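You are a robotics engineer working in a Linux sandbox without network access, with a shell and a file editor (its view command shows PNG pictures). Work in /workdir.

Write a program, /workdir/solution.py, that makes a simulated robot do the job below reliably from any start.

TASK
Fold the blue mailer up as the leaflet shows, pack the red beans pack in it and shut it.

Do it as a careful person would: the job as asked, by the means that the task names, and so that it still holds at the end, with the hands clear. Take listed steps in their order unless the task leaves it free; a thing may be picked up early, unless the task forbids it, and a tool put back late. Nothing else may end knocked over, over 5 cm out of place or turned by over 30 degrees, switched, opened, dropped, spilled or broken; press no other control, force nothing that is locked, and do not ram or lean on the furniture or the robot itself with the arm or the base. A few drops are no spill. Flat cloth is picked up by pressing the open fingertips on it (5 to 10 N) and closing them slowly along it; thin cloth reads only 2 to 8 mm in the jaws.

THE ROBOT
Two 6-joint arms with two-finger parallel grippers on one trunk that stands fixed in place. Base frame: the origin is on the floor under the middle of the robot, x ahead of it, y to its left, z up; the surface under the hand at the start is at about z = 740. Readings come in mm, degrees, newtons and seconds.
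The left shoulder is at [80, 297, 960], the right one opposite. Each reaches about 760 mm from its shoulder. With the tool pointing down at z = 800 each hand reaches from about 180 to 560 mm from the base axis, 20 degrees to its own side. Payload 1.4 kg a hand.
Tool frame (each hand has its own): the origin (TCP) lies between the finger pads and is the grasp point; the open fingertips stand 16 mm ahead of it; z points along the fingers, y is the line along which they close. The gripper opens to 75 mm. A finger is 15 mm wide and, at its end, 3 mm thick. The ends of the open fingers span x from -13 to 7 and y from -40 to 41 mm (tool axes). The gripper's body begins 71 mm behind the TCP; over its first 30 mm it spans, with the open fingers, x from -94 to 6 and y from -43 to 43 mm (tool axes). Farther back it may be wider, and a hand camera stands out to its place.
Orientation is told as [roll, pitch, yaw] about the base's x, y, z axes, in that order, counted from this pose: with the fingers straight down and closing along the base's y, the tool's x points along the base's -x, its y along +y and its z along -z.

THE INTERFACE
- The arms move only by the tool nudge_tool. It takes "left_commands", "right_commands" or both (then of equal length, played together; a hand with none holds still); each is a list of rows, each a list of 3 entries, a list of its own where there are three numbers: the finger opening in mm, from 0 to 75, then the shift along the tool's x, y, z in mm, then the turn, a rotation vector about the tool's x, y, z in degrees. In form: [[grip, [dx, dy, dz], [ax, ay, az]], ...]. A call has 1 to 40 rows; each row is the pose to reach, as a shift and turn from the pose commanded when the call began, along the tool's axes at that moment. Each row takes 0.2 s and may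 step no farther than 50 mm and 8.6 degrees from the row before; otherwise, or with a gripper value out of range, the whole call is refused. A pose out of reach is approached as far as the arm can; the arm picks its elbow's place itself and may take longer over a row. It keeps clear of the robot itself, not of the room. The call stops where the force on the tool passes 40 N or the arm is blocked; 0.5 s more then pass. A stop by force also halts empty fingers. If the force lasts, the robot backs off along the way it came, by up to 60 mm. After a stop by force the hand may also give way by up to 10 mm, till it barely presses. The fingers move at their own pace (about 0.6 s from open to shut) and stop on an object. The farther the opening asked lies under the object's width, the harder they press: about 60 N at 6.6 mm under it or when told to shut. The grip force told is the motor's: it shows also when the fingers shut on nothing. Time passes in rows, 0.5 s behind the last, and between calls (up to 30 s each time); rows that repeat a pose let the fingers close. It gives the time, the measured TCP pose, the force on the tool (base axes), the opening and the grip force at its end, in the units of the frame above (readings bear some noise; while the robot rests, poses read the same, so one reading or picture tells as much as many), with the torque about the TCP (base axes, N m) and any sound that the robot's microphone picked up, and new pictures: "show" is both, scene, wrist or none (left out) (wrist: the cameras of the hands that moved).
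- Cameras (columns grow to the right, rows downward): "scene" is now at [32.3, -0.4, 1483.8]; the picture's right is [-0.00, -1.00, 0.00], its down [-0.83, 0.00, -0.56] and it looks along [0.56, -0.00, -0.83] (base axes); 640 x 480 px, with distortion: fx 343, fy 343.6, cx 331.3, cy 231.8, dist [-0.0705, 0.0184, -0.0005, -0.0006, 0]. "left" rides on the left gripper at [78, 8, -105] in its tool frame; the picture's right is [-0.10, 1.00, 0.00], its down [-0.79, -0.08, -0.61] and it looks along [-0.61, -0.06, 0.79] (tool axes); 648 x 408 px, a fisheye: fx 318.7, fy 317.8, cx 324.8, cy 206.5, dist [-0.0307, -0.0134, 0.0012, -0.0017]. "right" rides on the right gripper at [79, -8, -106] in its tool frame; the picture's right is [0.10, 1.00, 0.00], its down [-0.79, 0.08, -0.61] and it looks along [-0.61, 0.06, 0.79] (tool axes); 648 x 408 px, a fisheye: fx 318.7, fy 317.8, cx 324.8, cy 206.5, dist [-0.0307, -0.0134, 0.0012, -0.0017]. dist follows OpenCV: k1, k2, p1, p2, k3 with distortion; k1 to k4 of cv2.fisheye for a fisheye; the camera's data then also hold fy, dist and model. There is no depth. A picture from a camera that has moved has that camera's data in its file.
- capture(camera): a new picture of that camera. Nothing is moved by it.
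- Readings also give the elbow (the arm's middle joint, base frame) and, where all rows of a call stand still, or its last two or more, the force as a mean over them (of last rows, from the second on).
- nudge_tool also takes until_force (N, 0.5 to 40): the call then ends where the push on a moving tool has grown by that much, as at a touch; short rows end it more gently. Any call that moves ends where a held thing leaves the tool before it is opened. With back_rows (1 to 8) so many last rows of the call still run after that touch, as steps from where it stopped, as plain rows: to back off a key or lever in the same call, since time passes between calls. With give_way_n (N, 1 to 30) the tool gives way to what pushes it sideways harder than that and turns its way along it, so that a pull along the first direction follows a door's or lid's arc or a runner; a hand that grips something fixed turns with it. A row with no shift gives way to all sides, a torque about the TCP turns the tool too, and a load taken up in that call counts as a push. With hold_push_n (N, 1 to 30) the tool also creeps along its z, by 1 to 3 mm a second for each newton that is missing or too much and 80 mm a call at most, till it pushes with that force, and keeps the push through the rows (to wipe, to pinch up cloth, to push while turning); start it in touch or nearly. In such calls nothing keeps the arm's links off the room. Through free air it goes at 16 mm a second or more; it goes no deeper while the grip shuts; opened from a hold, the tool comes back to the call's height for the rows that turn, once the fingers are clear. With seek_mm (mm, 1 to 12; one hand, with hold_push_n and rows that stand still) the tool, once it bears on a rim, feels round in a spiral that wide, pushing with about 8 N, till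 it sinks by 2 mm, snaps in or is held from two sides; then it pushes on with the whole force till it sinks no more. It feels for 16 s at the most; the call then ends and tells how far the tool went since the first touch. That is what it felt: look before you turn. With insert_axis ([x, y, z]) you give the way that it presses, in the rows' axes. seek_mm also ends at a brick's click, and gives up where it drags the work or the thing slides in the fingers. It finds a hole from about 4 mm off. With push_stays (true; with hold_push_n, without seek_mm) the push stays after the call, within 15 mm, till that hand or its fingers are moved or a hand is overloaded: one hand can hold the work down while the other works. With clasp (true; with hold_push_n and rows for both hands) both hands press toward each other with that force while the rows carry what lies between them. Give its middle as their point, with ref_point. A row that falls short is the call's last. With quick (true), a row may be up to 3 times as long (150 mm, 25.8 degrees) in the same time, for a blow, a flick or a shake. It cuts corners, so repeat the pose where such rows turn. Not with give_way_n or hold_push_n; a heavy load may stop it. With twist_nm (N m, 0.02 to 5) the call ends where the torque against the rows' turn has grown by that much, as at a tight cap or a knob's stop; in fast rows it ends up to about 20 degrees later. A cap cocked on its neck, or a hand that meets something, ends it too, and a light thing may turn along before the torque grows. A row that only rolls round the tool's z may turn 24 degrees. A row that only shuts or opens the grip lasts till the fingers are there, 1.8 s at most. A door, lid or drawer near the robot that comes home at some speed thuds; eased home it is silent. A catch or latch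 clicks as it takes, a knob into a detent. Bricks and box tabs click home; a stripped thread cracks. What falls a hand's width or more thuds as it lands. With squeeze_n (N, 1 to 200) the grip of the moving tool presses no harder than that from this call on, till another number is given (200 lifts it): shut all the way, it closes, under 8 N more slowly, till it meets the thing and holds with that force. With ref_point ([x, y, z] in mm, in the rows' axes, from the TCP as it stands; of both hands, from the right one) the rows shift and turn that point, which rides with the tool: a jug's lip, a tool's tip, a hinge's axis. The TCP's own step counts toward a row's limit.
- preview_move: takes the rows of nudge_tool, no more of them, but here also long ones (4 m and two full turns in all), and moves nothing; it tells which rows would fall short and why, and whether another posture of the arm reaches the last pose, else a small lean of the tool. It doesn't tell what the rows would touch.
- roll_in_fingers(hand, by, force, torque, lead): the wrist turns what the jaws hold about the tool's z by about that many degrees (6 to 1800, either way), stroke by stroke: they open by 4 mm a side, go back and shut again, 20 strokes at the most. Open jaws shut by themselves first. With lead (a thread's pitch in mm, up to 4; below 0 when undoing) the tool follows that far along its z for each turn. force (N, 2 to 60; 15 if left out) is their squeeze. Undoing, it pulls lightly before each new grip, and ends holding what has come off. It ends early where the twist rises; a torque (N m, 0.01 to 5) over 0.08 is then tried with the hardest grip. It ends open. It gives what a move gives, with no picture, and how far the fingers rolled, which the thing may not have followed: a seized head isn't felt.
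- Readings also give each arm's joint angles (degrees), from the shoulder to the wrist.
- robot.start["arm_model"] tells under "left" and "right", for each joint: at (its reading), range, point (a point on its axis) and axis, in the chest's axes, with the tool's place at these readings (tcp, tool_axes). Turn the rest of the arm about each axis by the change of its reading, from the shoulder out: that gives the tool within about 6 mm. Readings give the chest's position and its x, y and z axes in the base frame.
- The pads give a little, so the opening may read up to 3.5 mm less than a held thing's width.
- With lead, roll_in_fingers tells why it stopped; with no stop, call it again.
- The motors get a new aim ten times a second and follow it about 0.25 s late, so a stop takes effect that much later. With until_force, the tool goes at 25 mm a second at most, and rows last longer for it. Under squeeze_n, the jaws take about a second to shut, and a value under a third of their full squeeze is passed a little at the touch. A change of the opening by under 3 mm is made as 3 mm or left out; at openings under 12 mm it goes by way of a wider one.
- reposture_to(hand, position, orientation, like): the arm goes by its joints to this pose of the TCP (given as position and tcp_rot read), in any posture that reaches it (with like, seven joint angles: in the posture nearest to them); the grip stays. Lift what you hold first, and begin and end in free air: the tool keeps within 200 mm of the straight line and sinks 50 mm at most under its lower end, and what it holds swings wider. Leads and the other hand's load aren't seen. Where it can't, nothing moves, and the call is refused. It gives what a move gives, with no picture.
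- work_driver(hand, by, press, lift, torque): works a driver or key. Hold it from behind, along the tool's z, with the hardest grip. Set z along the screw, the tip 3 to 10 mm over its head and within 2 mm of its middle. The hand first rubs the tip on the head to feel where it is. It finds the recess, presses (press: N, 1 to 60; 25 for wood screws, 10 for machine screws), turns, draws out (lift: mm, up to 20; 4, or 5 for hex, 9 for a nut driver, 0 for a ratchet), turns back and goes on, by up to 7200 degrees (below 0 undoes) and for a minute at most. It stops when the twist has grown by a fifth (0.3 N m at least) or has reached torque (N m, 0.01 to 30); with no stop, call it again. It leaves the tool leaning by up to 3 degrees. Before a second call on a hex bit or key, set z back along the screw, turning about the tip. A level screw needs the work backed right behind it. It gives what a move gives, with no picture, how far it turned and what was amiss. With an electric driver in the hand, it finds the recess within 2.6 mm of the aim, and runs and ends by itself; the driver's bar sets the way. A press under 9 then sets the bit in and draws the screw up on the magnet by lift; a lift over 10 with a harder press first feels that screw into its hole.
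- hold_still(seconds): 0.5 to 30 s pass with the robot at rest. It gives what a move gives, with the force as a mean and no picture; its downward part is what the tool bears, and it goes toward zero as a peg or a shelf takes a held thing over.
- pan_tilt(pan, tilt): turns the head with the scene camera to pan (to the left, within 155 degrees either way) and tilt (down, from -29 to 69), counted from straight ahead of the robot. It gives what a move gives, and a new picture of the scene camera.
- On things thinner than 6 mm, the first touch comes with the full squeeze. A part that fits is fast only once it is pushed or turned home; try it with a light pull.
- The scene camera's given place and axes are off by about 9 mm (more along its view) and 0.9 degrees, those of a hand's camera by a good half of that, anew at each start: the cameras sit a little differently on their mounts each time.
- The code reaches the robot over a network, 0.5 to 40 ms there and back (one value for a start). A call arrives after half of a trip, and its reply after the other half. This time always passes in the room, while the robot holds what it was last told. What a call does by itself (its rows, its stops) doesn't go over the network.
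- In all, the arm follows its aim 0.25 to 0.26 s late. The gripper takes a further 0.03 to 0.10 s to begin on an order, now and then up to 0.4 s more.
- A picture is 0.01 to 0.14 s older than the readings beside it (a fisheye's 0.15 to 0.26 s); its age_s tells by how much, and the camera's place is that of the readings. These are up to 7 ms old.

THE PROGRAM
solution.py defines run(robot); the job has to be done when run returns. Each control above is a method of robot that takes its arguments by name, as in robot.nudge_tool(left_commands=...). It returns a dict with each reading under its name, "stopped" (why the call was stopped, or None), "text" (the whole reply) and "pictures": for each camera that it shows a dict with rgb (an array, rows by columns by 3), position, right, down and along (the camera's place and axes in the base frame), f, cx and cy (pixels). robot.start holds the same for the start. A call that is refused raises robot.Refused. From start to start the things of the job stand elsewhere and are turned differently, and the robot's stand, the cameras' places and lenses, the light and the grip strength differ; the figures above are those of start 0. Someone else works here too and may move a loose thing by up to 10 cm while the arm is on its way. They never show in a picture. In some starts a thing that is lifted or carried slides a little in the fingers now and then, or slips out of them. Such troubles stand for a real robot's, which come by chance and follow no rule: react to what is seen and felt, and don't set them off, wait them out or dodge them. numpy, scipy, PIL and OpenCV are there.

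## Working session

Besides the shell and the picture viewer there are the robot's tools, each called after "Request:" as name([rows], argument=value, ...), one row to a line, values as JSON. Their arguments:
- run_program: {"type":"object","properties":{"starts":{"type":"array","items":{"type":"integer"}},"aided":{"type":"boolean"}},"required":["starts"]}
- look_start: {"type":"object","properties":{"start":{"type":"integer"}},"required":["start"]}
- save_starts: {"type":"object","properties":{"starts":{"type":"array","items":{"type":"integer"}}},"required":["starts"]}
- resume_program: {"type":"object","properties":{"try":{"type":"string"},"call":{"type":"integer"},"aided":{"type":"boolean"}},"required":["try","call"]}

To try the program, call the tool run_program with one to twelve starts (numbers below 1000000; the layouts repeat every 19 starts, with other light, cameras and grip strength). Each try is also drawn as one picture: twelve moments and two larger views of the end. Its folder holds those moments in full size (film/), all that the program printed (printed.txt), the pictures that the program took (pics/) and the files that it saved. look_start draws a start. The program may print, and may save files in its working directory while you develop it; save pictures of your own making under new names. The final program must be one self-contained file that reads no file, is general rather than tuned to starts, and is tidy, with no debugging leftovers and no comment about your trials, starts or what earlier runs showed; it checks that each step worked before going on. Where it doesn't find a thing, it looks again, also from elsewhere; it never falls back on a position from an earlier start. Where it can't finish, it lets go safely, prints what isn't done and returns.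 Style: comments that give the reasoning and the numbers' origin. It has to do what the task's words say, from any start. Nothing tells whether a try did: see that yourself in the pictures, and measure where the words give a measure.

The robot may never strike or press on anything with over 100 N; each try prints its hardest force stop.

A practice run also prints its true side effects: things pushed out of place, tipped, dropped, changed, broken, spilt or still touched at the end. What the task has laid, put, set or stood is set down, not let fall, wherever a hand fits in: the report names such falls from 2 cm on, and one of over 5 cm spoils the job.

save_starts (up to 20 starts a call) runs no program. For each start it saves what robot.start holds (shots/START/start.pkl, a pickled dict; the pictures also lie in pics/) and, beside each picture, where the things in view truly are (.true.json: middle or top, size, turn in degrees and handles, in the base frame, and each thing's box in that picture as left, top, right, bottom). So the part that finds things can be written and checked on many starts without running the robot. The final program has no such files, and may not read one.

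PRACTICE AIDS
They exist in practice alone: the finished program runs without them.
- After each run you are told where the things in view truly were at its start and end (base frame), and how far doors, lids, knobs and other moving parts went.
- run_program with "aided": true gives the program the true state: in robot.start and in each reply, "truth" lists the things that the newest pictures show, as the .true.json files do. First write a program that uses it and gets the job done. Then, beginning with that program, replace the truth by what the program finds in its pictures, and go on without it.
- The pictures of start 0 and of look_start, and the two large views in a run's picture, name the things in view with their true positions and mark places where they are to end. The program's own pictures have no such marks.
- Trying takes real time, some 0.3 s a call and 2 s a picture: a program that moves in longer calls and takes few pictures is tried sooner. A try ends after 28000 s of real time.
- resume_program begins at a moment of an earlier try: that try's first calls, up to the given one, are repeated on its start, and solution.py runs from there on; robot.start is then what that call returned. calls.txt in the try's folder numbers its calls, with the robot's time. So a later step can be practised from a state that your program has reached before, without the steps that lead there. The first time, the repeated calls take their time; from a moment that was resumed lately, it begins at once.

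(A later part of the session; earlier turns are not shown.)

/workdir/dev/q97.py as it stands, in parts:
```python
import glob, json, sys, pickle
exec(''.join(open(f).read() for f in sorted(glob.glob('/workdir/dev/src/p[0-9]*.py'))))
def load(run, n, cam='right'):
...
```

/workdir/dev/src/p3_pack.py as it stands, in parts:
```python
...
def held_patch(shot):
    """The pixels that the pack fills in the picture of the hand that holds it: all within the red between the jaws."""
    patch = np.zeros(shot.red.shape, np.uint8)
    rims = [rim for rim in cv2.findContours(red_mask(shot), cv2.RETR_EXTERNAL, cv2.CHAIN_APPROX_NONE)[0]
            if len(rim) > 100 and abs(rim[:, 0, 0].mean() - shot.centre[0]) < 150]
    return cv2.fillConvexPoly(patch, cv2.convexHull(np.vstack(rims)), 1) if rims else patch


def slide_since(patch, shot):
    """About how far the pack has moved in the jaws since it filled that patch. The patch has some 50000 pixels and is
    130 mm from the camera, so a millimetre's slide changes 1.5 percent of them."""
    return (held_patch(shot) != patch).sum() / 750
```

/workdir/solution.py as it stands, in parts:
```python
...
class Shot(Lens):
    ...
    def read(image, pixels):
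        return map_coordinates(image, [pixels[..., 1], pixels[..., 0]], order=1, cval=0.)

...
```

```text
truly, parts that move: blue mailer right inner wall turns from 90 (shut) to 0 (open) degrees: 0 at the start, 0 to 154.2 on the way, 100.7 at the end; blue mailer right wall top turns from 90 (shut) to 0 (open) degrees: 0 at the start, 0 to 80.3 on the way, 78.5 at the end; blue mailer right front ear turns from 90 (shut) to 0 (open) degrees: -0 at the start, -18.2 to 149.8 on the way, 89.5 at the end; blue mailer right outer wall turns from 90 (shut) to 0 (open) degrees: -0 at the start, -0 to 90.4 on the way, 89.7 at the end; blue mailer right back ear turns from 90 (shut) to 0 (open) degrees: 0 at the start, -34.8 to 157.3 on the way, 89.5 at the end; blue mailer left outer wall turns from 90 (shut) to 0 (open) degrees: -0 at the start, -0.1 to 90.4 on the way, 89.7 at the end; blue mailer left front ear turns from 90 (shut) to 0 (open) degrees: -0 at the start, -18.1 to 150.2 on the way, 89.5 at the end; blue mailer front wall turns from 90 (shut) to 0 (open) degrees: 0 at the start, 0 to 144.5 on the way, 89.3 at the end
The mailer is folded, packed and shut.

start 247: the program ran to its end; ended at 727 s after 261 calls; force stops 0; side effects: none; picture: runs/098_start247/film.png
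truly, at the start (base frame, mm): blue mailer middle [393.0, 253.0, 741.0], turned -82.0 degrees; red beans pack middle [492.0, -127.0, 758.0], turned -146.0 degrees; blue mailer inside top [397.0, 254.0, 743.0], turned -82.0 degrees; carrying knob middle [382.0, -341.0, 755.0], turned -90.0 degrees; toothpick cup middle [402.0, -421.0, 774.0], turned -90.0 degrees; cayenne shaker middle [472.0, -351.0, 774.0], turned -90.0 degrees; blue mailer front wall middle [309.0, 241.0, 741.0], turned to 0.0 degrees (shut 90.0, open 0.0); blue mailer left front ear middle [293.0, 359.0, 741.0], turned to -0.0 degrees (shut 90.0, open 0.0); salt shaker middle [532.0, -421.0, 774.0], turned -90.0 degrees; blue mailer left outer wall middle [375.0, 382.0, 741.0], turned to -0.0 degrees (shut 90.0, open 0.0); blue mailer left wall top middle [370.0, 416.0, 741.0], turned to 0.0 degrees (shut 90.0, open 0.0); blue mailer right front ear middle [327.0, 124.0, 741.0], turned to -0.0 degrees (shut 90.0, open 0.0); blue mailer left inner wall middle [365.0, 450.0, 741.0], turned to 0.0 degrees (shut 90.0, open 0.0); blue mailer back wall middle [478.0, 265.0, 741.0], turned to -0.0 degrees (shut 90.0, open 0.0); blue mailer left back ear middle [460.0, 382.0, 741.0], turned to 0.0 degrees (shut 90.0, open 0.0); blue mailer right outer wall middle [411.0, 124.0, 741.0], turned to -0.0 degrees (shut 90.0, open 0.0)
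truly, at the end (base frame, mm): blue mailer right wall top middle [365.0, -42.0, 805.0], turned to 79.2 degrees (shut 90.0, open 0.0); blue mailer left wall top middle [369.0, 148.0, 805.0], turned to 78.9 degrees (shut 90.0, open 0.0); blue mailer right outer wall middle [365.0, -46.0, 773.0], turned to 89.7 degrees (shut 90.0, open 0.0); blue mailer left outer wall middle [369.0, 151.0, 773.0], turned to 89.7 degrees (shut 90.0, open 0.0); blue mailer right inner wall middle [366.0, -39.0, 775.0], turned to 100.0 degrees (shut 90.0, open 0.0); blue mailer right lid wing middle [367.0, -33.0, 779.0], turned to 93.0 degrees (shut 90.0, open 0.0); blue mailer left inner wall middle [369.0, 144.0, 775.0], turned to 100.3 degrees (shut 90.0, open 0.0); blue mailer left lid wing middle [370.0, 138.0, 779.0], turned to 94.0 degrees (shut 90.0, open 0.0); blue mailer lid middle [368.0, 53.0, 802.0], turned to 91.4 degrees (shut 90.0, open 0.0); blue mailer front wall middle [313.0, 54.0, 773.0], turned to 89.2 degrees (shut 90.0, open 0.0); blue mailer tuck flap middle [316.0, 54.0, 772.0], turned to 88.2 degrees (shut 90.0, open 0.0); blue mailer back wall middle [421.0, 52.0, 773.0], turned to 91.1 degrees (shut 90.0, open 0.0); carrying knob middle [382.0, -341.0, 755.0], turned -90.0 degrees; cayenne shaker middle [472.0, -351.0, 774.0], turned -90.0 degrees; toothpick cup middle [402.0, -421.0, 774.0], turned -90.0 degrees; salt shaker middle [532.0, -421.0, 774.0], turned -90.0 degrees
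truly, parts that move: blue mailer front wall turns from 90 (shut) to 0 (open) degrees: 0 at the start, 0 to 143.1 on the way, 89.2 at the end; blue mailer left front ear turns from 90 (shut) to 0 (open) degrees: -0 at the start, -13.9 to 148.4 on the way, 89.5 at the end; blue mailer left outer wall turns from 90 (shut) to 0 (open) degrees: -0 at the start, -0.1 to 90.5 on the way, 89.7 at the end; blue mailer left wall top turns from 90 (shut) to 0 (open) degrees: 0 at the start, 0 to 80.4 on the way, 78.9 at the end; blue mailer right front ear turns from 90 (shut) to 0 (open) degrees: -0 at the start, -13.9 to 148.1 on the way, 89.5 at the end; blue mailer left inner wall turns from 90 (shut) to 0 (open) degrees: 0 at the start, 0 to 154.2 on the way, 100.3 at the end; blue mailer back wall turns from 90 (shut) to 0 (open) degrees: -0 at the start, -0 to 148.7 on the way, 91.1 at the end; blue mailer left back ear turns from 90 (shut) to 0 (open) degrees: 0 at the start, -29.9 to 159.3 on the way, 89.5 at the end
The mailer is folded, packed and shut.

start 248: the program ran to its end; ended at 714 s after 255 calls; force stops 0; side effects: none; picture: runs/098_start248/film.png
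truly, at the start (base frame, mm): blue mailer middle [235.0, 17.0, 741.0], turned -95.0 degrees; red beans pack middle [430.0, -180.0, 758.0], turned -151.0 degrees; blue mailer inside top [239.0, 17.0, 743.0], turned -95.0 degrees; blue mailer left back ear middle [330.0, 128.0, 741.0], turned to 0.0 degrees (shut 90.0, open 0.0); blue mailer left outer wall middle [248.0, 147.0, 741.0], turned to -0.0 degrees (shut 90.0, open 0.0); blue mailer back wall middle [321.0, 9.0, 741.0], turned to -0.0 degrees (shut 90.0, open 0.0); blue mailer left wall top middle [251.0, 181.0, 741.0], turned to 0.0 degrees (shut 90.0, open 0.0); blue mailer left lid wing middle [415.0, 111.0, 741.0], turned to 0.0 degrees (shut 90.0, open 0.0); blue mailer right back ear middle [308.0, -109.0, 741.0], turned to 0.0 degrees (shut 90.0, open 0.0); blue mailer left inner wall middle [254.0, 216.0, 741.0], turned to 0.0 degrees (shut 90.0, open 0.0); blue mailer lid middle [404.0, 1.0, 741.0], turned to -0.0 degrees (shut 90.0, open 0.0); blue mailer right wall top middle [220.0, -147.0, 741.0], turned to 0.0 degrees (shut 90.0, open 0.0); blue mailer right outer wall middle [223.0, -112.0, 741.0], turned to -0.0 degrees (shut 90.0, open 0.0); blue mailer right inner wall middle [217.0, -181.0, 741.0], turned to 0.0 degrees (shut 90.0, open 0.0); blue mailer right lid wing middle [394.0, -108.0, 741.0], turned to 0.0 degrees (shut 90.0, open 0.0); blue mailer left front ear middle [163.0, 143.0, 741.0], turned to -0.0 degrees (shut 90.0, open 0.0)
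truly, at the end (base frame, mm): blue mailer right wall top middle [369.0, -42.0, 805.0], turned to 78.8 degrees (shut 90.0, open 0.0); blue mailer left wall top middle [373.0, 148.0, 805.0], turned to 78.9 degrees (shut 90.0, open 0.0); blue mailer right outer wall middle [369.0, -45.0, 773.0], turned to 89.7 degrees (shut 90.0, open 0.0); blue mailer right inner wall middle [369.0, -38.0, 775.0], turned to 100.5 degrees (shut 90.0, open 0.0); blue mailer left outer wall middle [373.0, 152.0, 773.0], turned to 89.7 degrees (shut 90.0, open 0.0); blue mailer left inner wall middle [373.0, 144.0, 775.0], turned to 100.4 degrees (shut 90.0, open 0.0); blue mailer lid middle [372.0, 53.0, 802.0], turned to 91.5 degrees (shut 90.0, open 0.0); blue mailer front wall middle [317.0, 54.0, 773.0], turned to 89.3 degrees (shut 90.0, open 0.0); blue mailer tuck flap middle [320.0, 54.0, 772.0], turned to 88.1 degrees (shut 90.0, open 0.0); blue mailer back wall middle [425.0, 52.0, 773.0], turned to 91.0 degrees (shut 90.0, open 0.0); cayenne shaker middle [372.0, -451.0, 774.0], turned -90.0 degrees; carrying knob middle [282.0, -441.0, 755.0], turned -90.0 degrees; leaflet middle [704.0, 101.0, 873.0], turned -90.0 degrees; toothpick cup middle [302.0, -521.0, 774.0], turned -90.0 degrees; salt shaker middle [432.0, -521.0, 774.0], turned -90.0 degrees
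truly, parts that move: blue mailer left back ear turns from 90 (shut) to 0 (open) degrees: 0 at the start, -21 to 155.9 on the way, 89.5 at the end; blue mailer left outer wall turns from 90 (shut) to 0 (open) degrees: -0 at the start, -0.1 to 90.5 on the way, 89.7 at the end; blue mailer back wall turns from 90 (shut) to 0 (open) degrees: -0 at the start, -0 to 145.4 on the way, 91 at the end; blue mailer left wall top turns from 90 (shut) to 0 (open) degrees: 0 at the start, 0 to 80.4 on the way, 78.9 at the end; blue mailer left lid wing turns from 90 (shut) to 0 (open) degrees: 0 at the start, 0 to 161.6 on the way, 94.3 at the end; blue mailer right back ear turns from 90 (shut) to 0 (open) degrees: 0 at the start, -21 to 157.6 on the way, 89.5 at the end; blue mailer left inner wall turns from 90 (shut) to 0 (open) degrees: 0 at the start, 0 to 154.2 on the way, 100.4 at the end; blue mailer lid turns from 90 (shut) to 0 (open) degrees: -0 at the start, -29 to 91.5 on the way, 91.5 at the end
The mailer is folded, packed and shut.

start 249: the program ran to its end; ended at 752 s after 270 calls; force stops 0; side effects: none; picture: runs/098_start249/film.png
truly, at the start (base frame, mm): blue mailer middle [304.0, 165.0, 741.0], turned -78.0 degrees; red beans pack middle [460.0, -93.0, 758.0], turned -95.0 degrees; blue mailer inside top [308.0, 166.0, 743.0], turned -78.0 degrees; toothpick cup middle [352.0, -421.0, 774.0], turned -90.0 degrees; carrying knob middle [332.0, -341.0, 755.0], turned -90.0 degrees; blue mailer left back ear middle [360.0, 299.0, 741.0], turned to 0.0 degrees (shut 90.0, open 0.0); blue mailer left outer wall middle [276.0, 292.0, 741.0], turned to -0.0 degrees (shut 90.0, open 0.0); blue mailer left wall top middle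 [268.0, 326.0, 741.0], turned to 0.0 degrees (shut 90.0, open 0.0); cayenne shaker middle [422.0, -351.0, 774.0], turned -90.0 degrees; blue mailer left inner wall middle [261.0, 359.0, 741.0], turned to 0.0 degrees (shut 90.0, open 0.0); blue mailer left lid wing middle [446.0, 309.0, 741.0], turned to 0.0 degrees (shut 90.0, open 0.0); salt shaker middle [482.0, -421.0, 774.0], turned -90.0 degrees; blue mailer back wall middle [387.0, 183.0, 741.0], turned to -0.0 degrees (shut 90.0, open 0.0); blue mailer left front ear middle [196.0, 263.0, 741.0], turned to -0.0 degrees (shut 90.0, open 0.0); blue mailer lid middle [469.0, 202.0, 741.0], turned to -0.0 degrees (shut 90.0, open 0.0); blue mailer front wall middle [221.0, 146.0, 741.0], turned to 0.0 degrees (shut 90.0, open 0.0)
truly, at the end (base frame, mm): blue mailer left wall top middle [372.0, 143.0, 805.0], turned to 78.8 degrees (shut 90.0, open 0.0); blue mailer right wall top middle [371.0, -47.0, 805.0], turned to 79.2 degrees (shut 90.0, open 0.0); blue mailer left outer wall middle [372.0, 146.0, 773.0], turned to 89.7 degrees (shut 90.0, open 0.0); blue mailer right outer wall middle [371.0, -51.0, 773.0], turned to 89.7 degrees (shut 90.0, open 0.0); blue mailer left inner wall middle [372.0, 139.0, 775.0], turned to 100.4 degrees (shut 90.0, open 0.0); blue mailer right inner wall middle [371.0, -43.0, 775.0], turned to 100.1 degrees (shut 90.0, open 0.0); blue mailer lid middle [372.0, 48.0, 802.0], turned to 91.4 degrees (shut 90.0, open 0.0); blue mailer front wall middle [317.0, 48.0, 773.0], turned to 89.3 degrees (shut 90.0, open 0.0); blue mailer tuck flap middle [320.0, 48.0, 772.0], turned to 88.2 degrees (shut 90.0, open 0.0); carrying knob middle [332.0, -341.0, 755.0], turned -90.0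 degrees; blue mailer back wall middle [425.0, 48.0, 773.0], turned to 91.1 degrees (shut 90.0, open 0.0); cayenne shaker middle [422.0, -351.0, 774.0], turned -90.0 degrees; toothpick cup middle [352.0, -421.0, 774.0], turned -90.0 degrees; salt shaker middle [482.0, -421.0, 774.0], turned -90.0 degrees; leaflet middle [736.0, 220.0, 873.0], turned -88.0 degrees
truly, parts that move: blue mailer left back ear turns from 90 (shut) to 0 (open) degrees: 0 at the start, -34.1 to 155.6 on the way, 89.5 at the end; blue mailer left outer wall turns from 90 (shut) to 0 (open) degrees: -0 at the start, -0.1 to 90.5 on the way, 89.7 at the end; blue mailer left wall top turns from 90 (shut) to 0 (open) degrees: 0 at the start, 0 to 80.3 on the way, 78.8 at the end; blue mailer left inner wall turns from 90 (shut) to 0 (open) degrees: 0 at the start, 0 to 154.2 on the way, 100.4 at the end; blue mailer left lid wing turns from 90 (shut) to 0 (open) degrees: 0 at the start, 0 to 158.5 on the way, 92.5 at the end; blue mailer back wall turns from 90 (shut) to 0 (open) degrees: -0 at the start, -0 to 149.8 on the way, 91.1 at the end; blue mailer left front ear turns from 90 (shut) to 0 (open) degrees: -0 at the start, -18.8 to 152.5 on the way, 90.1 at the end; blue mailer lid turns from 90 (shut) to 0 (open) degrees: -0 at the start, -29.3 to 91.4 on the way, 91.4 at the end
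The mailer is folded, packed and shut.

start 250: the program ran to its end; ended at 726 s after 259 calls; force stops 0; side effects: none; picture: runs/098_start250/film.png
truly, at the start (base frame, mm): blue mailer middle [418.0, 151.0, 741.0], turned -91.0 degrees; red beans pack middle [624.0, -118.0, 758.0], turned -4.0 degrees; blue mailer inside top [422.0, 151.0, 743.0], turned -91.0 degrees; blue mailer left front ear middle [336.0, 270.0, 741.0], turned to -0.0 degrees (shut 90.0, open 0.0); blue mailer front wall middle [333.0, 152.0, 741.0], turned to 0.0 degrees (shut 90.0, open 0.0); blue mailer right inner wall middle [416.0, -48.0, 741.0], turned to 0.0 degrees (shut 90.0, open 0.0); blue mailer left outer wall middle [420.0, 281.0, 741.0], turned to -0.0 degrees (shut 90.0, open 0.0); blue mailer right wall top middle [417.0, -14.0, 741.0], turned to 0.0 degrees (shut 90.0, open 0.0); blue mailer right front ear middle [333.0, 33.0, 741.0], turned to -0.0 degrees (shut 90.0, open 0.0); blue mailer left wall top middle [420.0, 316.0, 741.0], turned to 0.0 degrees (shut 90.0, open 0.0); blue mailer right outer wall middle [417.0, 21.0, 741.0], turned to -0.0 degrees (shut 90.0, open 0.0); blue mailer left inner wall middle [420.0, 350.0, 741.0], turned to 0.0 degrees (shut 90.0, open 0.0); blue mailer left back ear middle [504.0, 268.0, 741.0], turned to 0.0 degrees (shut 90.0, open 0.0); blue mailer back wall middle [504.0, 150.0, 741.0], turned to -0.0 degrees (shut 90.0, open 0.0); blue mailer right back ear middle [501.0, 31.0, 741.0], turned to 0.0 degrees (shut 90.0, open 0.0); carrying knob middle [382.0, -341.0, 755.0], turned -90.0 degrees
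truly, at the end (base frame, mm): blue mailer right wall top middle [369.0, -46.0, 805.0], turned to 79.8 degrees (shut 90.0, open 0.0); blue mailer left wall top middle [367.0, 145.0, 805.0], turned to 79.0 degrees (shut 90.0, open 0.0); blue mailer right outer wall middle [369.0, -49.0, 773.0], turned to 89.6 degrees (shut 90.0, open 0.0); blue mailer left outer wall middle [367.0, 148.0, 773.0], turned to 89.7 degrees (shut 90.0, open 0.0); blue mailer right inner wall middle [369.0, -42.0, 775.0], turned to 99.5 degrees (shut 90.0, open 0.0); blue mailer left inner wall middle [367.0, 141.0, 775.0], turned to 100.2 degrees (shut 90.0, open 0.0); blue mailer lid middle [368.0, 49.0, 802.0], turned to 91.4 degrees (shut 90.0, open 0.0); blue mailer front wall middle [313.0, 49.0, 773.0], turned to 89.3 degrees (shut 90.0, open 0.0); blue mailer tuck flap middle [316.0, 49.0, 772.0], turned to 88.1 degrees (shut 90.0, open 0.0); blue mailer back wall middle [421.0, 50.0, 773.0], turned to 91.1 degrees (shut 90.0, open 0.0); carrying knob middle [382.0, -341.0, 755.0], turned -90.0 degrees; cayenne shaker middle [472.0, -351.0, 774.0], turned -90.0 degrees; toothpick cup middle [402.0, -421.0, 774.0], turned -90.0 degrees
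truly, parts that move: blue mailer left front ear turns from 90 (shut) to 0 (open) degrees: -0 at the start, -15.6 to 151.7 on the way, 89.5 at the end; blue mailer front wall turns from 90 (shut) to 0 (open) degrees: 0 at the start, 0 to 143.7 on the way, 89.3 at the end; blue mailer right inner wall turns from 90 (shut) to 0 (open) degrees: 0 at the start, 0 to 154.2 on the way, 99.5 at the end; blue mailer left outer wall turns from 90 (shut) to 0 (open) degrees: -0 at the start, -0.1 to 90.4 on the way, 89.7 at the end; blue mailer right wall top turns from 90 (shut) to 0 (open) degrees: 0 at the start, 0 to 81.9 on the way, 79.8 at the end; blue mailer right front ear turns from 90 (shut) to 0 (open) degrees: -0 at the start, -15.6 to 147.4 on the way, 89.5 at the end; blue mailer left wall top turns from 90 (shut) to 0 (open) degrees: 0 at the start, 0 to 80.6 on the way, 79 at the end; blue mailer right outer wall turns from 90 (shut) to 0 (open) degrees: -0 at the start, -0 to 90.4 on the way, 89.6 at the end
The mailer is folded, packed and shut.

start 251: the program ran to its end; ended at 736 s after 263 calls; force stops 0; side effects: none; picture: runs/098_start251/film.png
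truly, at the start (base frame, mm): blue mailer middle [366.0, 226.0, 741.0], turned -106.0 degrees; red beans pack middle [355.0, -133.0, 758.0], turned 52.0 degrees; blue mailer inside top [370.0, 225.0, 743.0], turned -106.0 degrees; blue mailer front wall middle [284.0, 250.0, 741.0], turned to 0.0 degrees (shut 90.0, open 0.0); blue mailer left front ear middle [317.0, 364.0, 741.0], turned to -0.0 degrees (shut 90.0, open 0.0); blue mailer right inner wall middle [312.0, 35.0, 741.0], turned to 0.0 degrees (shut 90.0, open 0.0); blue mailer right front ear middle [253.0, 135.0, 741.0], turned to -0.0 degrees (shut 90.0, open 0.0); blue mailer left outer wall middle [401.0, 352.0, 741.0], turned to -0.0 degrees (shut 90.0, open 0.0); blue mailer right wall top middle [321.0, 68.0, 741.0], turned to 0.0 degrees (shut 90.0, open 0.0); blue mailer back wall middle [448.0, 203.0, 741.0], turned to -0.0 degrees (shut 90.0, open 0.0); blue mailer right outer wall middle [330.0, 101.0, 741.0], turned to -0.0 degrees (shut 90.0, open 0.0); blue mailer left wall top middle [411.0, 385.0, 741.0], turned to 0.0 degrees (shut 90.0, open 0.0); blue mailer left back ear middle [479.0, 318.0, 741.0], turned to 0.0 degrees (shut 90.0, open 0.0); blue mailer left inner wall middle [420.0, 418.0, 741.0], turned to 0.0 degrees (shut 90.0, open 0.0); blue mailer right back ear middle [414.0, 89.0, 741.0], turned to 0.0 degrees (shut 90.0, open 0.0); blue mailer lid middle [529.0, 180.0, 741.0], turned to -0.0 degrees (shut 90.0, open 0.0)
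truly, at the end (base frame, mm): blue mailer left wall top middle [368.0, 150.0, 805.0], turned to 78.4 degrees (shut 90.0, open 0.0); blue mailer right wall top middle [369.0, -40.0, 805.0], turned to 79.6 degrees (shut 90.0, open 0.0); blue mailer left outer wall middle [368.0, 153.0, 773.0], turned to 89.7 degrees (shut 90.0, open 0.0); blue mailer right outer wall middle [369.0, -44.0, 773.0], turned to 89.6 degrees (shut 90.0, open 0.0); blue mailer left inner wall middle [368.0, 146.0, 775.0], turned to 100.8 degrees (shut 90.0, open 0.0); blue mailer right inner wall middle [369.0, -37.0, 775.0], turned to 99.6 degrees (shut 90.0, open 0.0); blue mailer lid middle [369.0, 55.0, 802.0], turned to 91.5 degrees (shut 90.0, open 0.0); blue mailer front wall middle [314.0, 54.0, 773.0], turned to 89.3 degrees (shut 90.0, open 0.0); blue mailer tuck flap middle [317.0, 54.0, 772.0], turned to 88.1 degrees (shut 90.0, open 0.0); blue mailer back wall middle [422.0, 55.0, 773.0], turned to 91.0 degrees (shut 90.0, open 0.0); carrying knob middle [332.0, -341.0, 755.0], turned -90.0 degrees; cayenne shaker middle [422.0, -351.0, 774.0], turned -90.0 degrees; toothpick cup middle [352.0, -421.0, 774.0], turned -90.0 degrees; salt shaker middle [482.0, -421.0, 774.0], turned -90.0 degrees; leaflet middle [745.0, 299.0, 873.0], turned -85.0 degrees
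truly, parts that move: blue mailer front wall turns from 90 (shut) to 0 (open) degrees: 0 at the start, 0 to 143.7 on the way, 89.3 at the end; blue mailer left front ear turns from 90 (shut) to 0 (open) degrees: -0 at the start, -15.4 to 153.2 on the way, 89.5 at the end; blue mailer right inner wall turns from 90 (shut) to 0 (open) degrees: 0 at the start, 0 to 154.2 on the way, 99.6 at the end; blue mailer right front ear turns from 90 (shut) to 0 (open) degrees: -0 at the start, -15.4 to 151.6 on the way, 89.5 at the end; blue mailer left outer wall turns from 90 (shut) to 0 (open) degrees: -0 at the start, -0 to 90.4 on the way, 89.7 at the end; blue mailer right wall top turns from 90 (shut) to 0 (open) degrees: 0 at the start, 0 to 81 on the way, 79.6 at the end; blue mailer back wall turns from 90 (shut) to 0 (open) degrees: -0 at the start, -0 to 149.5 on the way, 91 at the end; blue mailer right outer wall turns from 90 (shut) to 0 (open) degrees: -0 at the start, -0 to 90.5 on the way, 89.6 at the end
The mailer is folded, packed and shut.

start 252: the program ran to its end; ended at 754 s after 267 calls; force stops 0; side effects: none; picture: runs/098_start252/film.png
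truly, at the start (base frame, mm): blue mailer middle [416.0, 208.0, 741.0], turned -59.0 degrees; red beans pack middle [451.0, -107.0, 758.0], turned 145.0 degrees; blue mailer inside top [419.0, 210.0, 743.0], turned -59.0 degrees; toothpick cup middle [402.0, -421.0, 774.0], turned -90.0 degrees; carrying knob middle [382.0, -341.0, 755.0], turned -90.0 degrees; blue mailer left outer wall middle [349.0, 320.0, 741.0], turned to -0.0 degrees (shut 90.0, open 0.0); blue mailer left wall top middle [331.0, 350.0, 741.0], turned to 0.0 degrees (shut 90.0, open 0.0); cayenne shaker middle [472.0, -351.0, 774.0], turned -90.0 degrees; blue mailer left front ear middle [283.0, 267.0, 741.0], turned to -0.0 degrees (shut 90.0, open 0.0); blue mailer left inner wall middle [314.0, 379.0, 741.0], turned to 0.0 degrees (shut 90.0, open 0.0); blue mailer left back ear middle [427.0, 353.0, 741.0], turned to 0.0 degrees (shut 90.0, open 0.0); blue mailer front wall middle [343.0, 164.0, 741.0], turned to 0.0 degrees (shut 90.0, open 0.0); salt shaker middle [532.0, -421.0, 774.0], turned -90.0 degrees; blue mailer back wall middle [489.0, 252.0, 741.0], turned to -0.0 degrees (shut 90.0, open 0.0); blue mailer left lid wing middle [505.0, 390.0, 741.0], turned to 0.0 degrees (shut 90.0, open 0.0); blue mailer lid middle [561.0, 295.0, 741.0], turned to -0.0 degrees (shut 90.0, open 0.0)
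truly, at the end (base frame, mm): blue mailer right wall top middle [369.0, -40.0, 805.0], turned to 78.7 degrees (shut 90.0, open 0.0); blue mailer left wall top middle [375.0, 150.0, 805.0], turned to 78.9 degrees (shut 90.0, open 0.0); blue mailer right outer wall middle [368.0, -43.0, 773.0], turned to 89.7 degrees (shut 90.0, open 0.0); blue mailer right inner wall middle [369.0, -36.0, 775.0], turned to 100.5 degrees (shut 90.0, open 0.0); blue mailer left outer wall middle [375.0, 154.0, 773.0], turned to 89.7 degrees (shut 90.0, open 0.0); blue mailer left inner wall middle [374.0, 146.0, 775.0], turned to 100.3 degrees (shut 90.0, open 0.0); blue mailer lid middle [372.0, 55.0, 802.0], turned to 91.5 degrees (shut 90.0, open 0.0); blue mailer front wall middle [317.0, 57.0, 773.0], turned to 89.3 degrees (shut 90.0, open 0.0); blue mailer tuck flap middle [320.0, 57.0, 772.0], turned to 88.1 degrees (shut 90.0, open 0.0); blue mailer back wall middle [425.0, 53.0, 773.0], turned to 91.1 degrees (shut 90.0, open 0.0); carrying knob middle [382.0, -341.0, 755.0], turned -90.0 degrees; cayenne shaker middle [472.0, -351.0, 774.0], turned -90.0 degrees; toothpick cup middle [402.0, -421.0, 774.0], turned -90.0 degrees; salt shaker middle [532.0, -421.0, 774.0], turned -90.0 degrees
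truly, parts that move: blue mailer left outer wall turns from 90 (shut) to 0 (open) degrees: -0 at the start, -0.1 to 90.5 on the way, 89.7 at the end; blue mailer left wall top turns from 90 (shut) to 0 (open) degrees: 0 at the start, 0 to 80.4 on the way, 78.9 at the end; blue mailer left front ear turns from 90 (shut) to 0 (open) degrees: -0 at the start, -18.3 to 149.2 on the way, 89.5 at the end; blue mailer left inner wall turns from 90 (shut) to 0 (open) degrees: 0 at the start, 0 to 154.2 on the way, 100.3 at the end; blue mailer left back ear turns from 90 (shut) to 0 (open) degrees: 0 at the start, -30 to 158.8 on the way, 89.5 at the end; blue mailer front wall turns from 90 (shut) to 0 (open) degrees: 0 at the start, 0 to 144.6 on the way, 89.3 at the end; blue mailer back wall turns from 90 (shut) to 0 (open) degrees: -0 at the start, -0 to 148.8 on the way, 91.1 at the end; blue mailer left lid wing turns from 90 (shut) to 0 (open) degrees: 0 at the start, 0 to 157.1 on the way, 91.6 at the end
Mishap: the fingers missed the pack
The mailer is folded, packed and shut.

start 253: the program ran to its end; ended at 730 s after 261 calls; force stops 0; side effects: none; picture: runs/098_start253/film.png
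truly, at the start (base frame, mm): blue mailer middle [401.0, 187.0, 741.0], turned -60.0 degrees; red beans pack middle [488.0, -203.0, 758.0], turned -96.0 degrees; blue mailer inside top [404.0, 189.0, 743.0], turned -60.0 degrees; blue mailer front wall middle [327.0, 145.0, 741.0], turned to 0.0 degrees (shut 90.0, open 0.0); blue mailer left front ear middle [269.0, 248.0, 741.0], turned to -0.0 degrees (shut 90.0, open 0.0); blue mailer left outer wall middle [336.0, 300.0, 741.0], turned to -0.0 degrees (shut 90.0, open 0.0); blue mailer left wall top middle [319.0, 330.0, 741.0], turned to 0.0 degrees (shut 90.0, open 0.0); carrying knob middle [382.0, -391.0, 755.0], turned -90.0 degrees; blue mailer back wall middle [475.0, 230.0, 741.0], turned to -0.0 degrees (shut 90.0, open 0.0); toothpick cup middle [402.0, -471.0, 774.0], turned -90.0 degrees; blue mailer left back ear middle [414.0, 332.0, 741.0], turned to 0.0 degrees (shut 90.0, open 0.0); blue mailer left inner wall middle [301.0, 360.0, 741.0], turned to 0.0 degrees (shut 90.0, open 0.0); blue mailer right front ear middle [387.0, 42.0, 741.0], turned to -0.0 degrees (shut 90.0, open 0.0); blue mailer right outer wall middle [465.0, 74.0, 741.0], turned to -0.0 degrees (shut 90.0, open 0.0); cayenne shaker middle [472.0, -401.0, 774.0], turned -90.0 degrees; blue mailer right back ear middle [533.0, 126.0, 741.0], turned to 0.0 degrees (shut 90.0, open 0.0)
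truly, at the end (base frame, mm): blue mailer right wall top middle [369.0, -43.0, 805.0], turned to 78.8 degrees (shut 90.0, open 0.0); blue mailer left wall top middle [371.0, 147.0, 805.0], turned to 79.0 degrees (shut 90.0, open 0.0); blue mailer right outer wall middle [369.0, -46.0, 773.0], turned to 89.7 degrees (shut 90.0, open 0.0); blue mailer left outer wall middle [371.0, 151.0, 773.0], turned to 89.7 degrees (shut 90.0, open 0.0); blue mailer right inner wall middle [369.0, -39.0, 775.0], turned to 100.4 degrees (shut 90.0, open 0.0); blue mailer left inner wall middle [371.0, 144.0, 775.0], turned to 100.2 degrees (shut 90.0, open 0.0); blue mailer lid middle [370.0, 52.0, 802.0], turned to 91.5 degrees (shut 90.0, open 0.0); blue mailer front wall middle [316.0, 53.0, 773.0], turned to 89.3 degrees (shut 90.0, open 0.0); blue mailer tuck flap middle [319.0, 53.0, 772.0], turned to 88.1 degrees (shut 90.0, open 0.0); blue mailer back wall middle [423.0, 52.0, 773.0], turned to 91.0 degrees (shut 90.0, open 0.0); carrying knob middle [382.0, -391.0, 755.0], turned -90.0 degrees; cayenne shaker middle [472.0, -401.0, 774.0], turned -90.0 degrees; toothpick cup middle [402.0, -471.0, 774.0], turned -90.0 degrees; salt shaker middle [532.0, -471.0, 774.0], turned -90.0 degrees
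truly, parts that move: blue mailer front wall turns from 90 (shut) to 0 (open) degrees: 0 at the start, 0 to 142.4 on the way, 89.3 at the end; blue mailer left front ear turns from 90 (shut) to 0 (open) degrees: -0 at the start, -12.6 to 154.8 on the way, 90 at the end; blue mailer left outer wall turns from 90 (shut) to 0 (open) degrees: -0 at the start, -0.1 to 90.5 on the way, 89.7 at the end; blue mailer left wall top turns from 90 (shut) to 0 (open) degrees: 0 at the start, 0 to 80.6 on the way, 79 at the end; blue mailer back wall turns from 90 (shut) to 0 (open) degrees: -0 at the start, -0 to 149.9 on the way, 91 at the end; blue mailer left back ear turns from 90 (shut) to 0 (open) degrees: 0 at the start, -34.6 to 159.3 on the way, 89.5 at the end; blue mailer left inner wall turns from 90 (shut) to 0 (open) degrees: 0 at the start, 0 to 154.2 on the way, 100.2 at the end; blue mailer right front ear turns from 90 (shut) to 0 (open) degrees: -0 at the start, -12.9 to 148.4 on the way, 89.5 at the end
The mailer is folded, packed and shut.

start 254: the program ran to its end; ended at 776 s after 284 calls; force stops 0; side effects: none; picture: runs/098_start254/film.png
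truly, at the start (base frame, mm): blue mailer middle [410.0, 270.0, 741.0], turned -75.0 degrees; red beans pack middle [489.0, -102.0, 758.0], turned 51.0 degrees; blue mailer inside top [413.0, 271.0, 743.0], turned -75.0 degrees; toothpick cup middle [452.0, -371.0, 774.0], turned -90.0 degrees; blue mailer front wall middle [327.0, 249.0, 741.0], turned to 0.0 degrees (shut 90.0, open 0.0); carrying knob middle [432.0, -291.0, 755.0], turned -90.0 degrees; blue mailer left front ear middle [298.0, 364.0, 741.0], turned to -0.0 degrees (shut 90.0, open 0.0); blue mailer right front ear middle [359.0, 134.0, 741.0], turned to -0.0 degrees (shut 90.0, open 0.0); blue mailer left outer wall middle [376.0, 396.0, 741.0], turned to -0.0 degrees (shut 90.0, open 0.0); cayenne shaker middle [522.0, -301.0, 774.0], turned -90.0 degrees; blue mailer left wall top middle [367.0, 430.0, 741.0], turned to 0.0 degrees (shut 90.0, open 0.0); blue mailer right outer wall middle [443.0, 145.0, 741.0], turned to -0.0 degrees (shut 90.0, open 0.0); blue mailer back wall middle [492.0, 292.0, 741.0], turned to -0.0 degrees (shut 90.0, open 0.0); blue mailer left inner wall middle [359.0, 463.0, 741.0], turned to 0.0 degrees (shut 90.0, open 0.0); blue mailer right wall top middle [452.0, 111.0, 741.0], turned to 0.0 degrees (shut 90.0, open 0.0); blue mailer left back ear middle [461.0, 407.0, 741.0], turned to 0.0 degrees (shut 90.0, open 0.0)
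truly, at the end (base frame, mm): blue mailer right wall top middle [365.0, -42.0, 805.0], turned to 78.9 degrees (shut 90.0, open 0.0); blue mailer left wall top middle [370.0, 148.0, 805.0], turned to 78.9 degrees (shut 90.0, open 0.0); blue mailer right outer wall middle [365.0, -46.0, 773.0], turned to 89.7 degrees (shut 90.0, open 0.0); blue mailer right inner wall middle [365.0, -39.0, 775.0], turned to 100.3 degrees (shut 90.0, open 0.0); blue mailer left outer wall middle [370.0, 151.0, 773.0], turned to 89.7 degrees (shut 90.0, open 0.0); blue mailer left inner wall middle [370.0, 144.0, 775.0], turned to 100.4 degrees (shut 90.0, open 0.0); blue mailer lid middle [368.0, 53.0, 802.0], turned to 91.4 degrees (shut 90.0, open 0.0); carrying knob middle [432.0, -291.0, 755.0], turned -90.0 degrees; blue mailer front wall middle [313.0, 54.0, 773.0], turned to 89.2 degrees (shut 90.0, open 0.0); blue mailer tuck flap middle [316.0, 54.0, 772.0], turned to 88.2 degrees (shut 90.0, open 0.0); blue mailer back wall middle [421.0, 51.0, 773.0], turned to 91.1 degrees (shut 90.0, open 0.0); cayenne shaker middle [522.0, -301.0, 774.0], turned -90.0 degrees; toothpick cup middle [452.0, -371.0, 774.0], turned -90.0 degrees; salt shaker middle [582.0, -371.0, 774.0], turned -90.0 degrees
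truly, parts that move: blue mailer front wall turns from 90 (shut) to 0 (open) degrees: 0 at the start, 0 to 142.9 on the way, 89.2 at the end; blue mailer left front ear turns from 90 (shut) to 0 (open) degrees: -0 at the start, -13.6 to 151 on the way, 89.5 at the end; blue mailer right front ear turns from 90 (shut) to 0 (open) degrees: -0 at the start, -13.6 to 145.6 on the way, 89.5 at the end; blue mailer left outer wall turns from 90 (shut) to 0 (open) degrees: -0 at the start, -0.1 to 90.5 on the way, 89.7 at the end; blue mailer left wall top turns from 90 (shut) to 0 (open) degrees: 0 at the start, 0 to 80.3 on the way, 78.9 at the end; blue mailer right outer wall turns from 90 (shut) to 0 (open) degrees: -0 at the start, -0 to 90.5 on the way, 89.7 at the end; blue mailer back wall turns from 90 (shut) to 0 (open) degrees: -0 at the start, -0 to 149.2 on the way, 91.1 at the end; blue mailer left inner wall turns from 90 (shut) to 0 (open) degrees: 0 at the start, 0 to 154.2 on the way, 100.4 at the end
Mishap: the pack has slid in the fingers
The mailer is folded, packed and shut.

start 255: the program ran to its end; ended at 751 s after 268 calls; force stops 0; side effects: none; picture: runs/098_start255/film.png
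truly, at the start (base frame, mm): blue mailer middle [355.0, 300.0, 741.0], turned -72.0 degrees; red beans pack middle [558.0, -67.0, 758.0], turned -8.0 degrees; blue mailer inside top [358.0, 302.0, 743.0], turned -72.0 degrees; toothpick cup middle [352.0, -371.0, 774.0], turned -90.0 degrees; carrying knob middle [332.0, -291.0, 755.0], turned -90.0 degrees; blue mailer left outer wall middle [315.0, 424.0, 741.0], turned to -0.0 degrees (shut 90.0, open 0.0); cayenne shaker middle [422.0, -301.0, 774.0], turned -90.0 degrees; blue mailer left wall top middle [304.0, 457.0, 741.0], turned to 0.0 degrees (shut 90.0, open 0.0); blue mailer left front ear middle [238.0, 388.0, 741.0], turned to -0.0 degrees (shut 90.0, open 0.0); blue mailer left inner wall middle [294.0, 490.0, 741.0], turned to 0.0 degrees (shut 90.0, open 0.0); blue mailer left back ear middle [398.0, 439.0, 741.0], turned to 0.0 degrees (shut 90.0, open 0.0); salt shaker middle [482.0, -371.0, 774.0], turned -90.0 degrees; blue mailer front wall middle [273.0, 274.0, 741.0], turned to 0.0 degrees (shut 90.0, open 0.0); blue mailer back wall middle [436.0, 327.0, 741.0], turned to -0.0 degrees (shut 90.0, open 0.0); blue mailer left lid wing middle [482.0, 457.0, 741.0], turned to 0.0 degrees (shut 90.0, open 0.0); blue mailer lid middle [516.0, 352.0, 741.0], turned to -0.0 degrees (shut 90.0, open 0.0)
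truly, at the end (base frame, mm): blue mailer right wall top middle [365.0, -43.0, 805.0], turned to 79.5 degrees (shut 90.0, open 0.0); blue mailer left wall top middle [364.0, 147.0, 805.0], turned to 78.9 degrees (shut 90.0, open 0.0); blue mailer right outer wall middle [365.0, -46.0, 773.0], turned to 89.7 degrees (shut 90.0, open 0.0); blue mailer left outer wall middle [364.0, 151.0, 773.0], turned to 89.7 degrees (shut 90.0, open 0.0); blue mailer right inner wall middle [365.0, -39.0, 775.0], turned to 99.8 degrees (shut 90.0, open 0.0); blue mailer right lid wing middle [366.0, -33.0, 779.0], turned to 93.7 degrees (shut 90.0, open 0.0); blue mailer left inner wall middle [364.0, 144.0, 775.0], turned to 100.3 degrees (shut 90.0, open 0.0); carrying knob middle [332.0, -291.0, 755.0], turned -90.0 degrees; blue mailer lid middle [365.0, 52.0, 802.0], turned to 91.5 degrees (shut 90.0, open 0.0); cayenne shaker middle [422.0, -301.0, 774.0], turned -90.0 degrees; blue mailer front wall middle [310.0, 52.0, 773.0], turned to 89.3 degrees (shut 90.0, open 0.0); blue mailer tuck flap middle [313.0, 52.0, 772.0], turned to 88.1 degrees (shut 90.0, open 0.0); blue mailer back wall middle [418.0, 52.0, 773.0], turned to 91.1 degrees (shut 90.0, open 0.0); toothpick cup middle [352.0, -371.0, 774.0], turned -90.0 degrees; salt shaker middle [482.0, -371.0, 774.0], turned -90.0 degrees; leaflet middle [754.0, 158.0, 873.0], turned -88.0 degrees
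truly, parts that move: blue mailer left outer wall turns from 90 (shut) to 0 (open) degrees: -0 at the start, -0.1 to 90.4 on the way, 89.7 at the end; blue mailer left wall top turns from 90 (shut) to 0 (open) degrees: 0 at the start, 0 to 80.3 on the way, 78.9 at the end; blue mailer left front ear turns from 90 (shut) to 0 (open) degrees: -0 at the start, -16.8 to 152.9 on the way, 90 at the end; blue mailer left inner wall turns from 90 (shut) to 0 (open) degrees: 0 at the start, 0 to 154.2 on the way, 100.3 at the end; blue mailer left back ear turns from 90 (shut) to 0 (open) degrees: 0 at the start, -31 to 160.5 on the way, 89.5 at the end; blue mailer front wall turns from 90 (shut) to 0 (open) degrees: 0 at the start, 0 to 144 on the way, 89.3 at the end; blue mailer back wall turns from 90 (shut) to 0 (open) degrees: -0 at the start, -0 to 149 on the way, 91.1 at the end; blue mailer left lid wing turns from 90 (shut) to 0 (open) degrees: 0 at the start, 0 to 162.5 on the way, 94.9 at the end
The mailer is folded, packed and shut.
```

```bash
cd /workdir/dev && export OMP_NUM_THREADS=1 && cat > mont.py <<'E'
import glob, json, cv2, numpy as np
exec(''.join(open(f).read() for f in sorted(glob.glob('/workdir/dev/src/p[0-9]*.py'))))
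tiles = []
for d in sorted(glob.glob('/workdir/runs/098_start*')):
    fs = sorted(glob.glob(d + '/pics/*_scene.png'))
    # the picture after packing is the fourth look before the end (wing, wing, tuck, lid follow)
    t = []
    for f in (fs[-5], fs[-1]):
        im = cv2.imread(f)[130:300, 240:430]; t.append(cv2.resize(im, None, fx=1.1, fy=1.1))
    t = np.hstack(t); cv2.putText(t, d[-3:], (3, 15), 0, .55, (0, 0, 255), 2); tiles.append(t)
cv2.imwrite('v.png', np.vstack([np.hstack(tiles[i:i + 3]) for i in range(0, 12, 3)]))
E
python3 mont.py; md5sum ../solution.py ../runs/098_start255/solution.py
```

```text
cb1948b535373af998c6210fec7855a4  ../solution.py
cb1948b535373af998c6210fec7855a4  ../runs/098_start255/solution.py
```

View /workdir/dev/v.png

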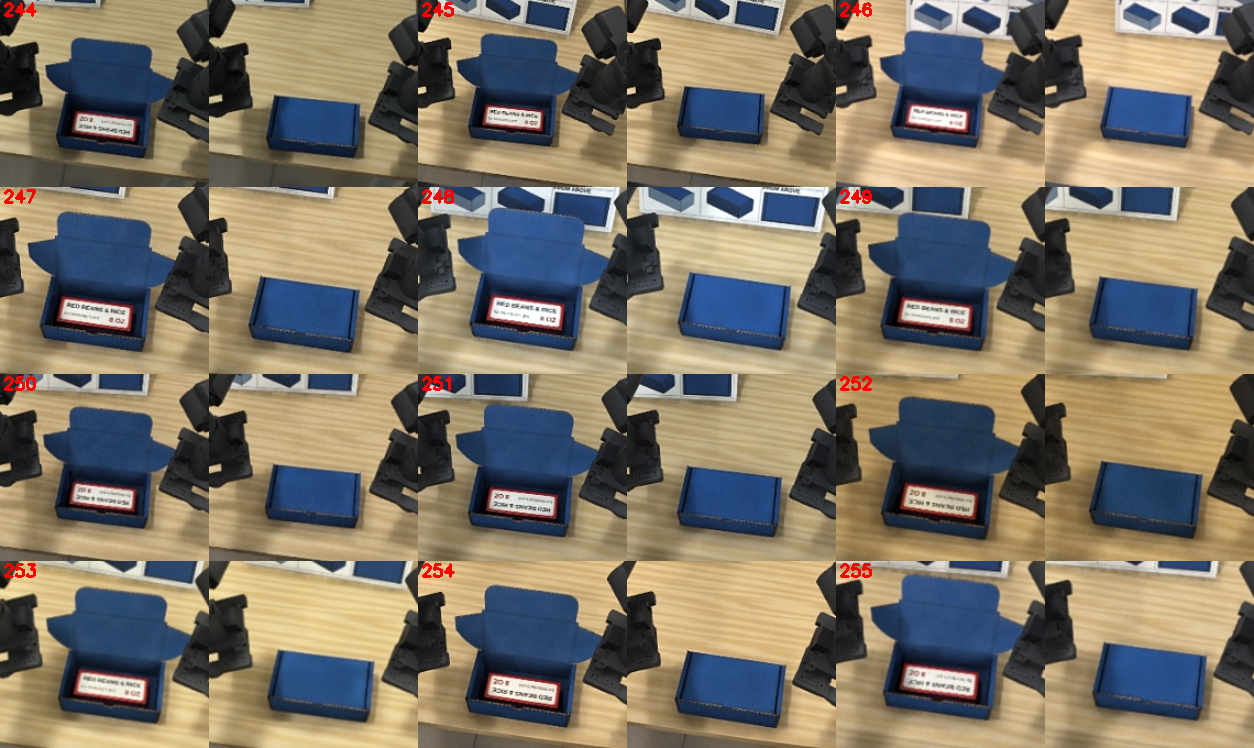

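```bash
cd /workdir/dev && export OMP_NUM_THREADS=1 && cat > q98.py <<'E'
import glob, os
exec(''.join(open(f).read() for f in sorted(glob.glob('/workdir/dev/src/p[0-9]*.py'))))
class S:
    centre = (325, 206)
    def __init__(s, f): s.rgb = cv2.GaussianBlur(cv2.imread(f)[..., ::-1].astype(np.float32), (0, 0), .7); s.red = s.rgb[..., 0]
for d in sorted(glob.glob('/workdir/runs/098_start*')):
    fs = [f for f in sorted(glob.glob(d + '/pics/*_right.png')) if not os.path.exists(f.replace('_right', '_left'))]
    out, seat = [], None
    for f in fs:
        p = held_patch(S(f)); n = os.path.basename(f)[:3]
        if p.sum() > 33000:
            out.append('%s:%s' % (n, 'seat' if seat is None else '%.1f' % slide_since(seat, S(f)))); seat = p if seat is None else seat
        else: out.append(n); seat = None
    print(d[-3:], ' '.join(out))
E
python3 q98.py
```

```text
244 015 233 237:seat 239:0.6 241:0.6
245 015 220 224:seat 226:0.5 228:0.5
246 014 220 224:seat 226:0.5 228:0.5
247 014 228 232:seat 234:0.3 236:0.5
248 014 221 225:seat 227:0.4 229:0.5
249 014 235 239:seat 241:0.2 243:0.3
250 015 227 231:seat 233:0.6 235:0.6
251 015 231 235:seat 237:0.6 239:0.8
252 014 021 235 239:seat 241:0.5 243:0.5
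253 015 229 233:seat 235:0.6 237:0.7
254 015 238 242:seat 244:24.7 253 257:seat 259:0.2 261:0.3
255 015 235 239:seat 241:0.6 243:0.7
```

```bash
cd /workdir/dev && python3 - <<'E'
import cv2, numpy as np, glob
R = '/workdir/runs/098_start%s/pics/%s.png'
g = lambda s, n: cv2.resize(cv2.imread(R % (s, n)), (432, 300))
sc = [f[-13:-4] for f in sorted(glob.glob(R % (252, '0[012]*_scene')))]; print(sc)
cv2.imwrite('v.png', np.vstack([np.hstack([g(254, '242_right'), g(254, '244_right'), g(254, '257_right')]), np.hstack([g(252, '013_scene' if '013_scene' in sc else sc[-3]), g(252, '014_right'), g(252, '020_scene' if '020_scene' in sc else sc[-2])])]))
E
```

```text
['000_scene', '002_scene', '011_scene', '013_scene', '020_scene']
```

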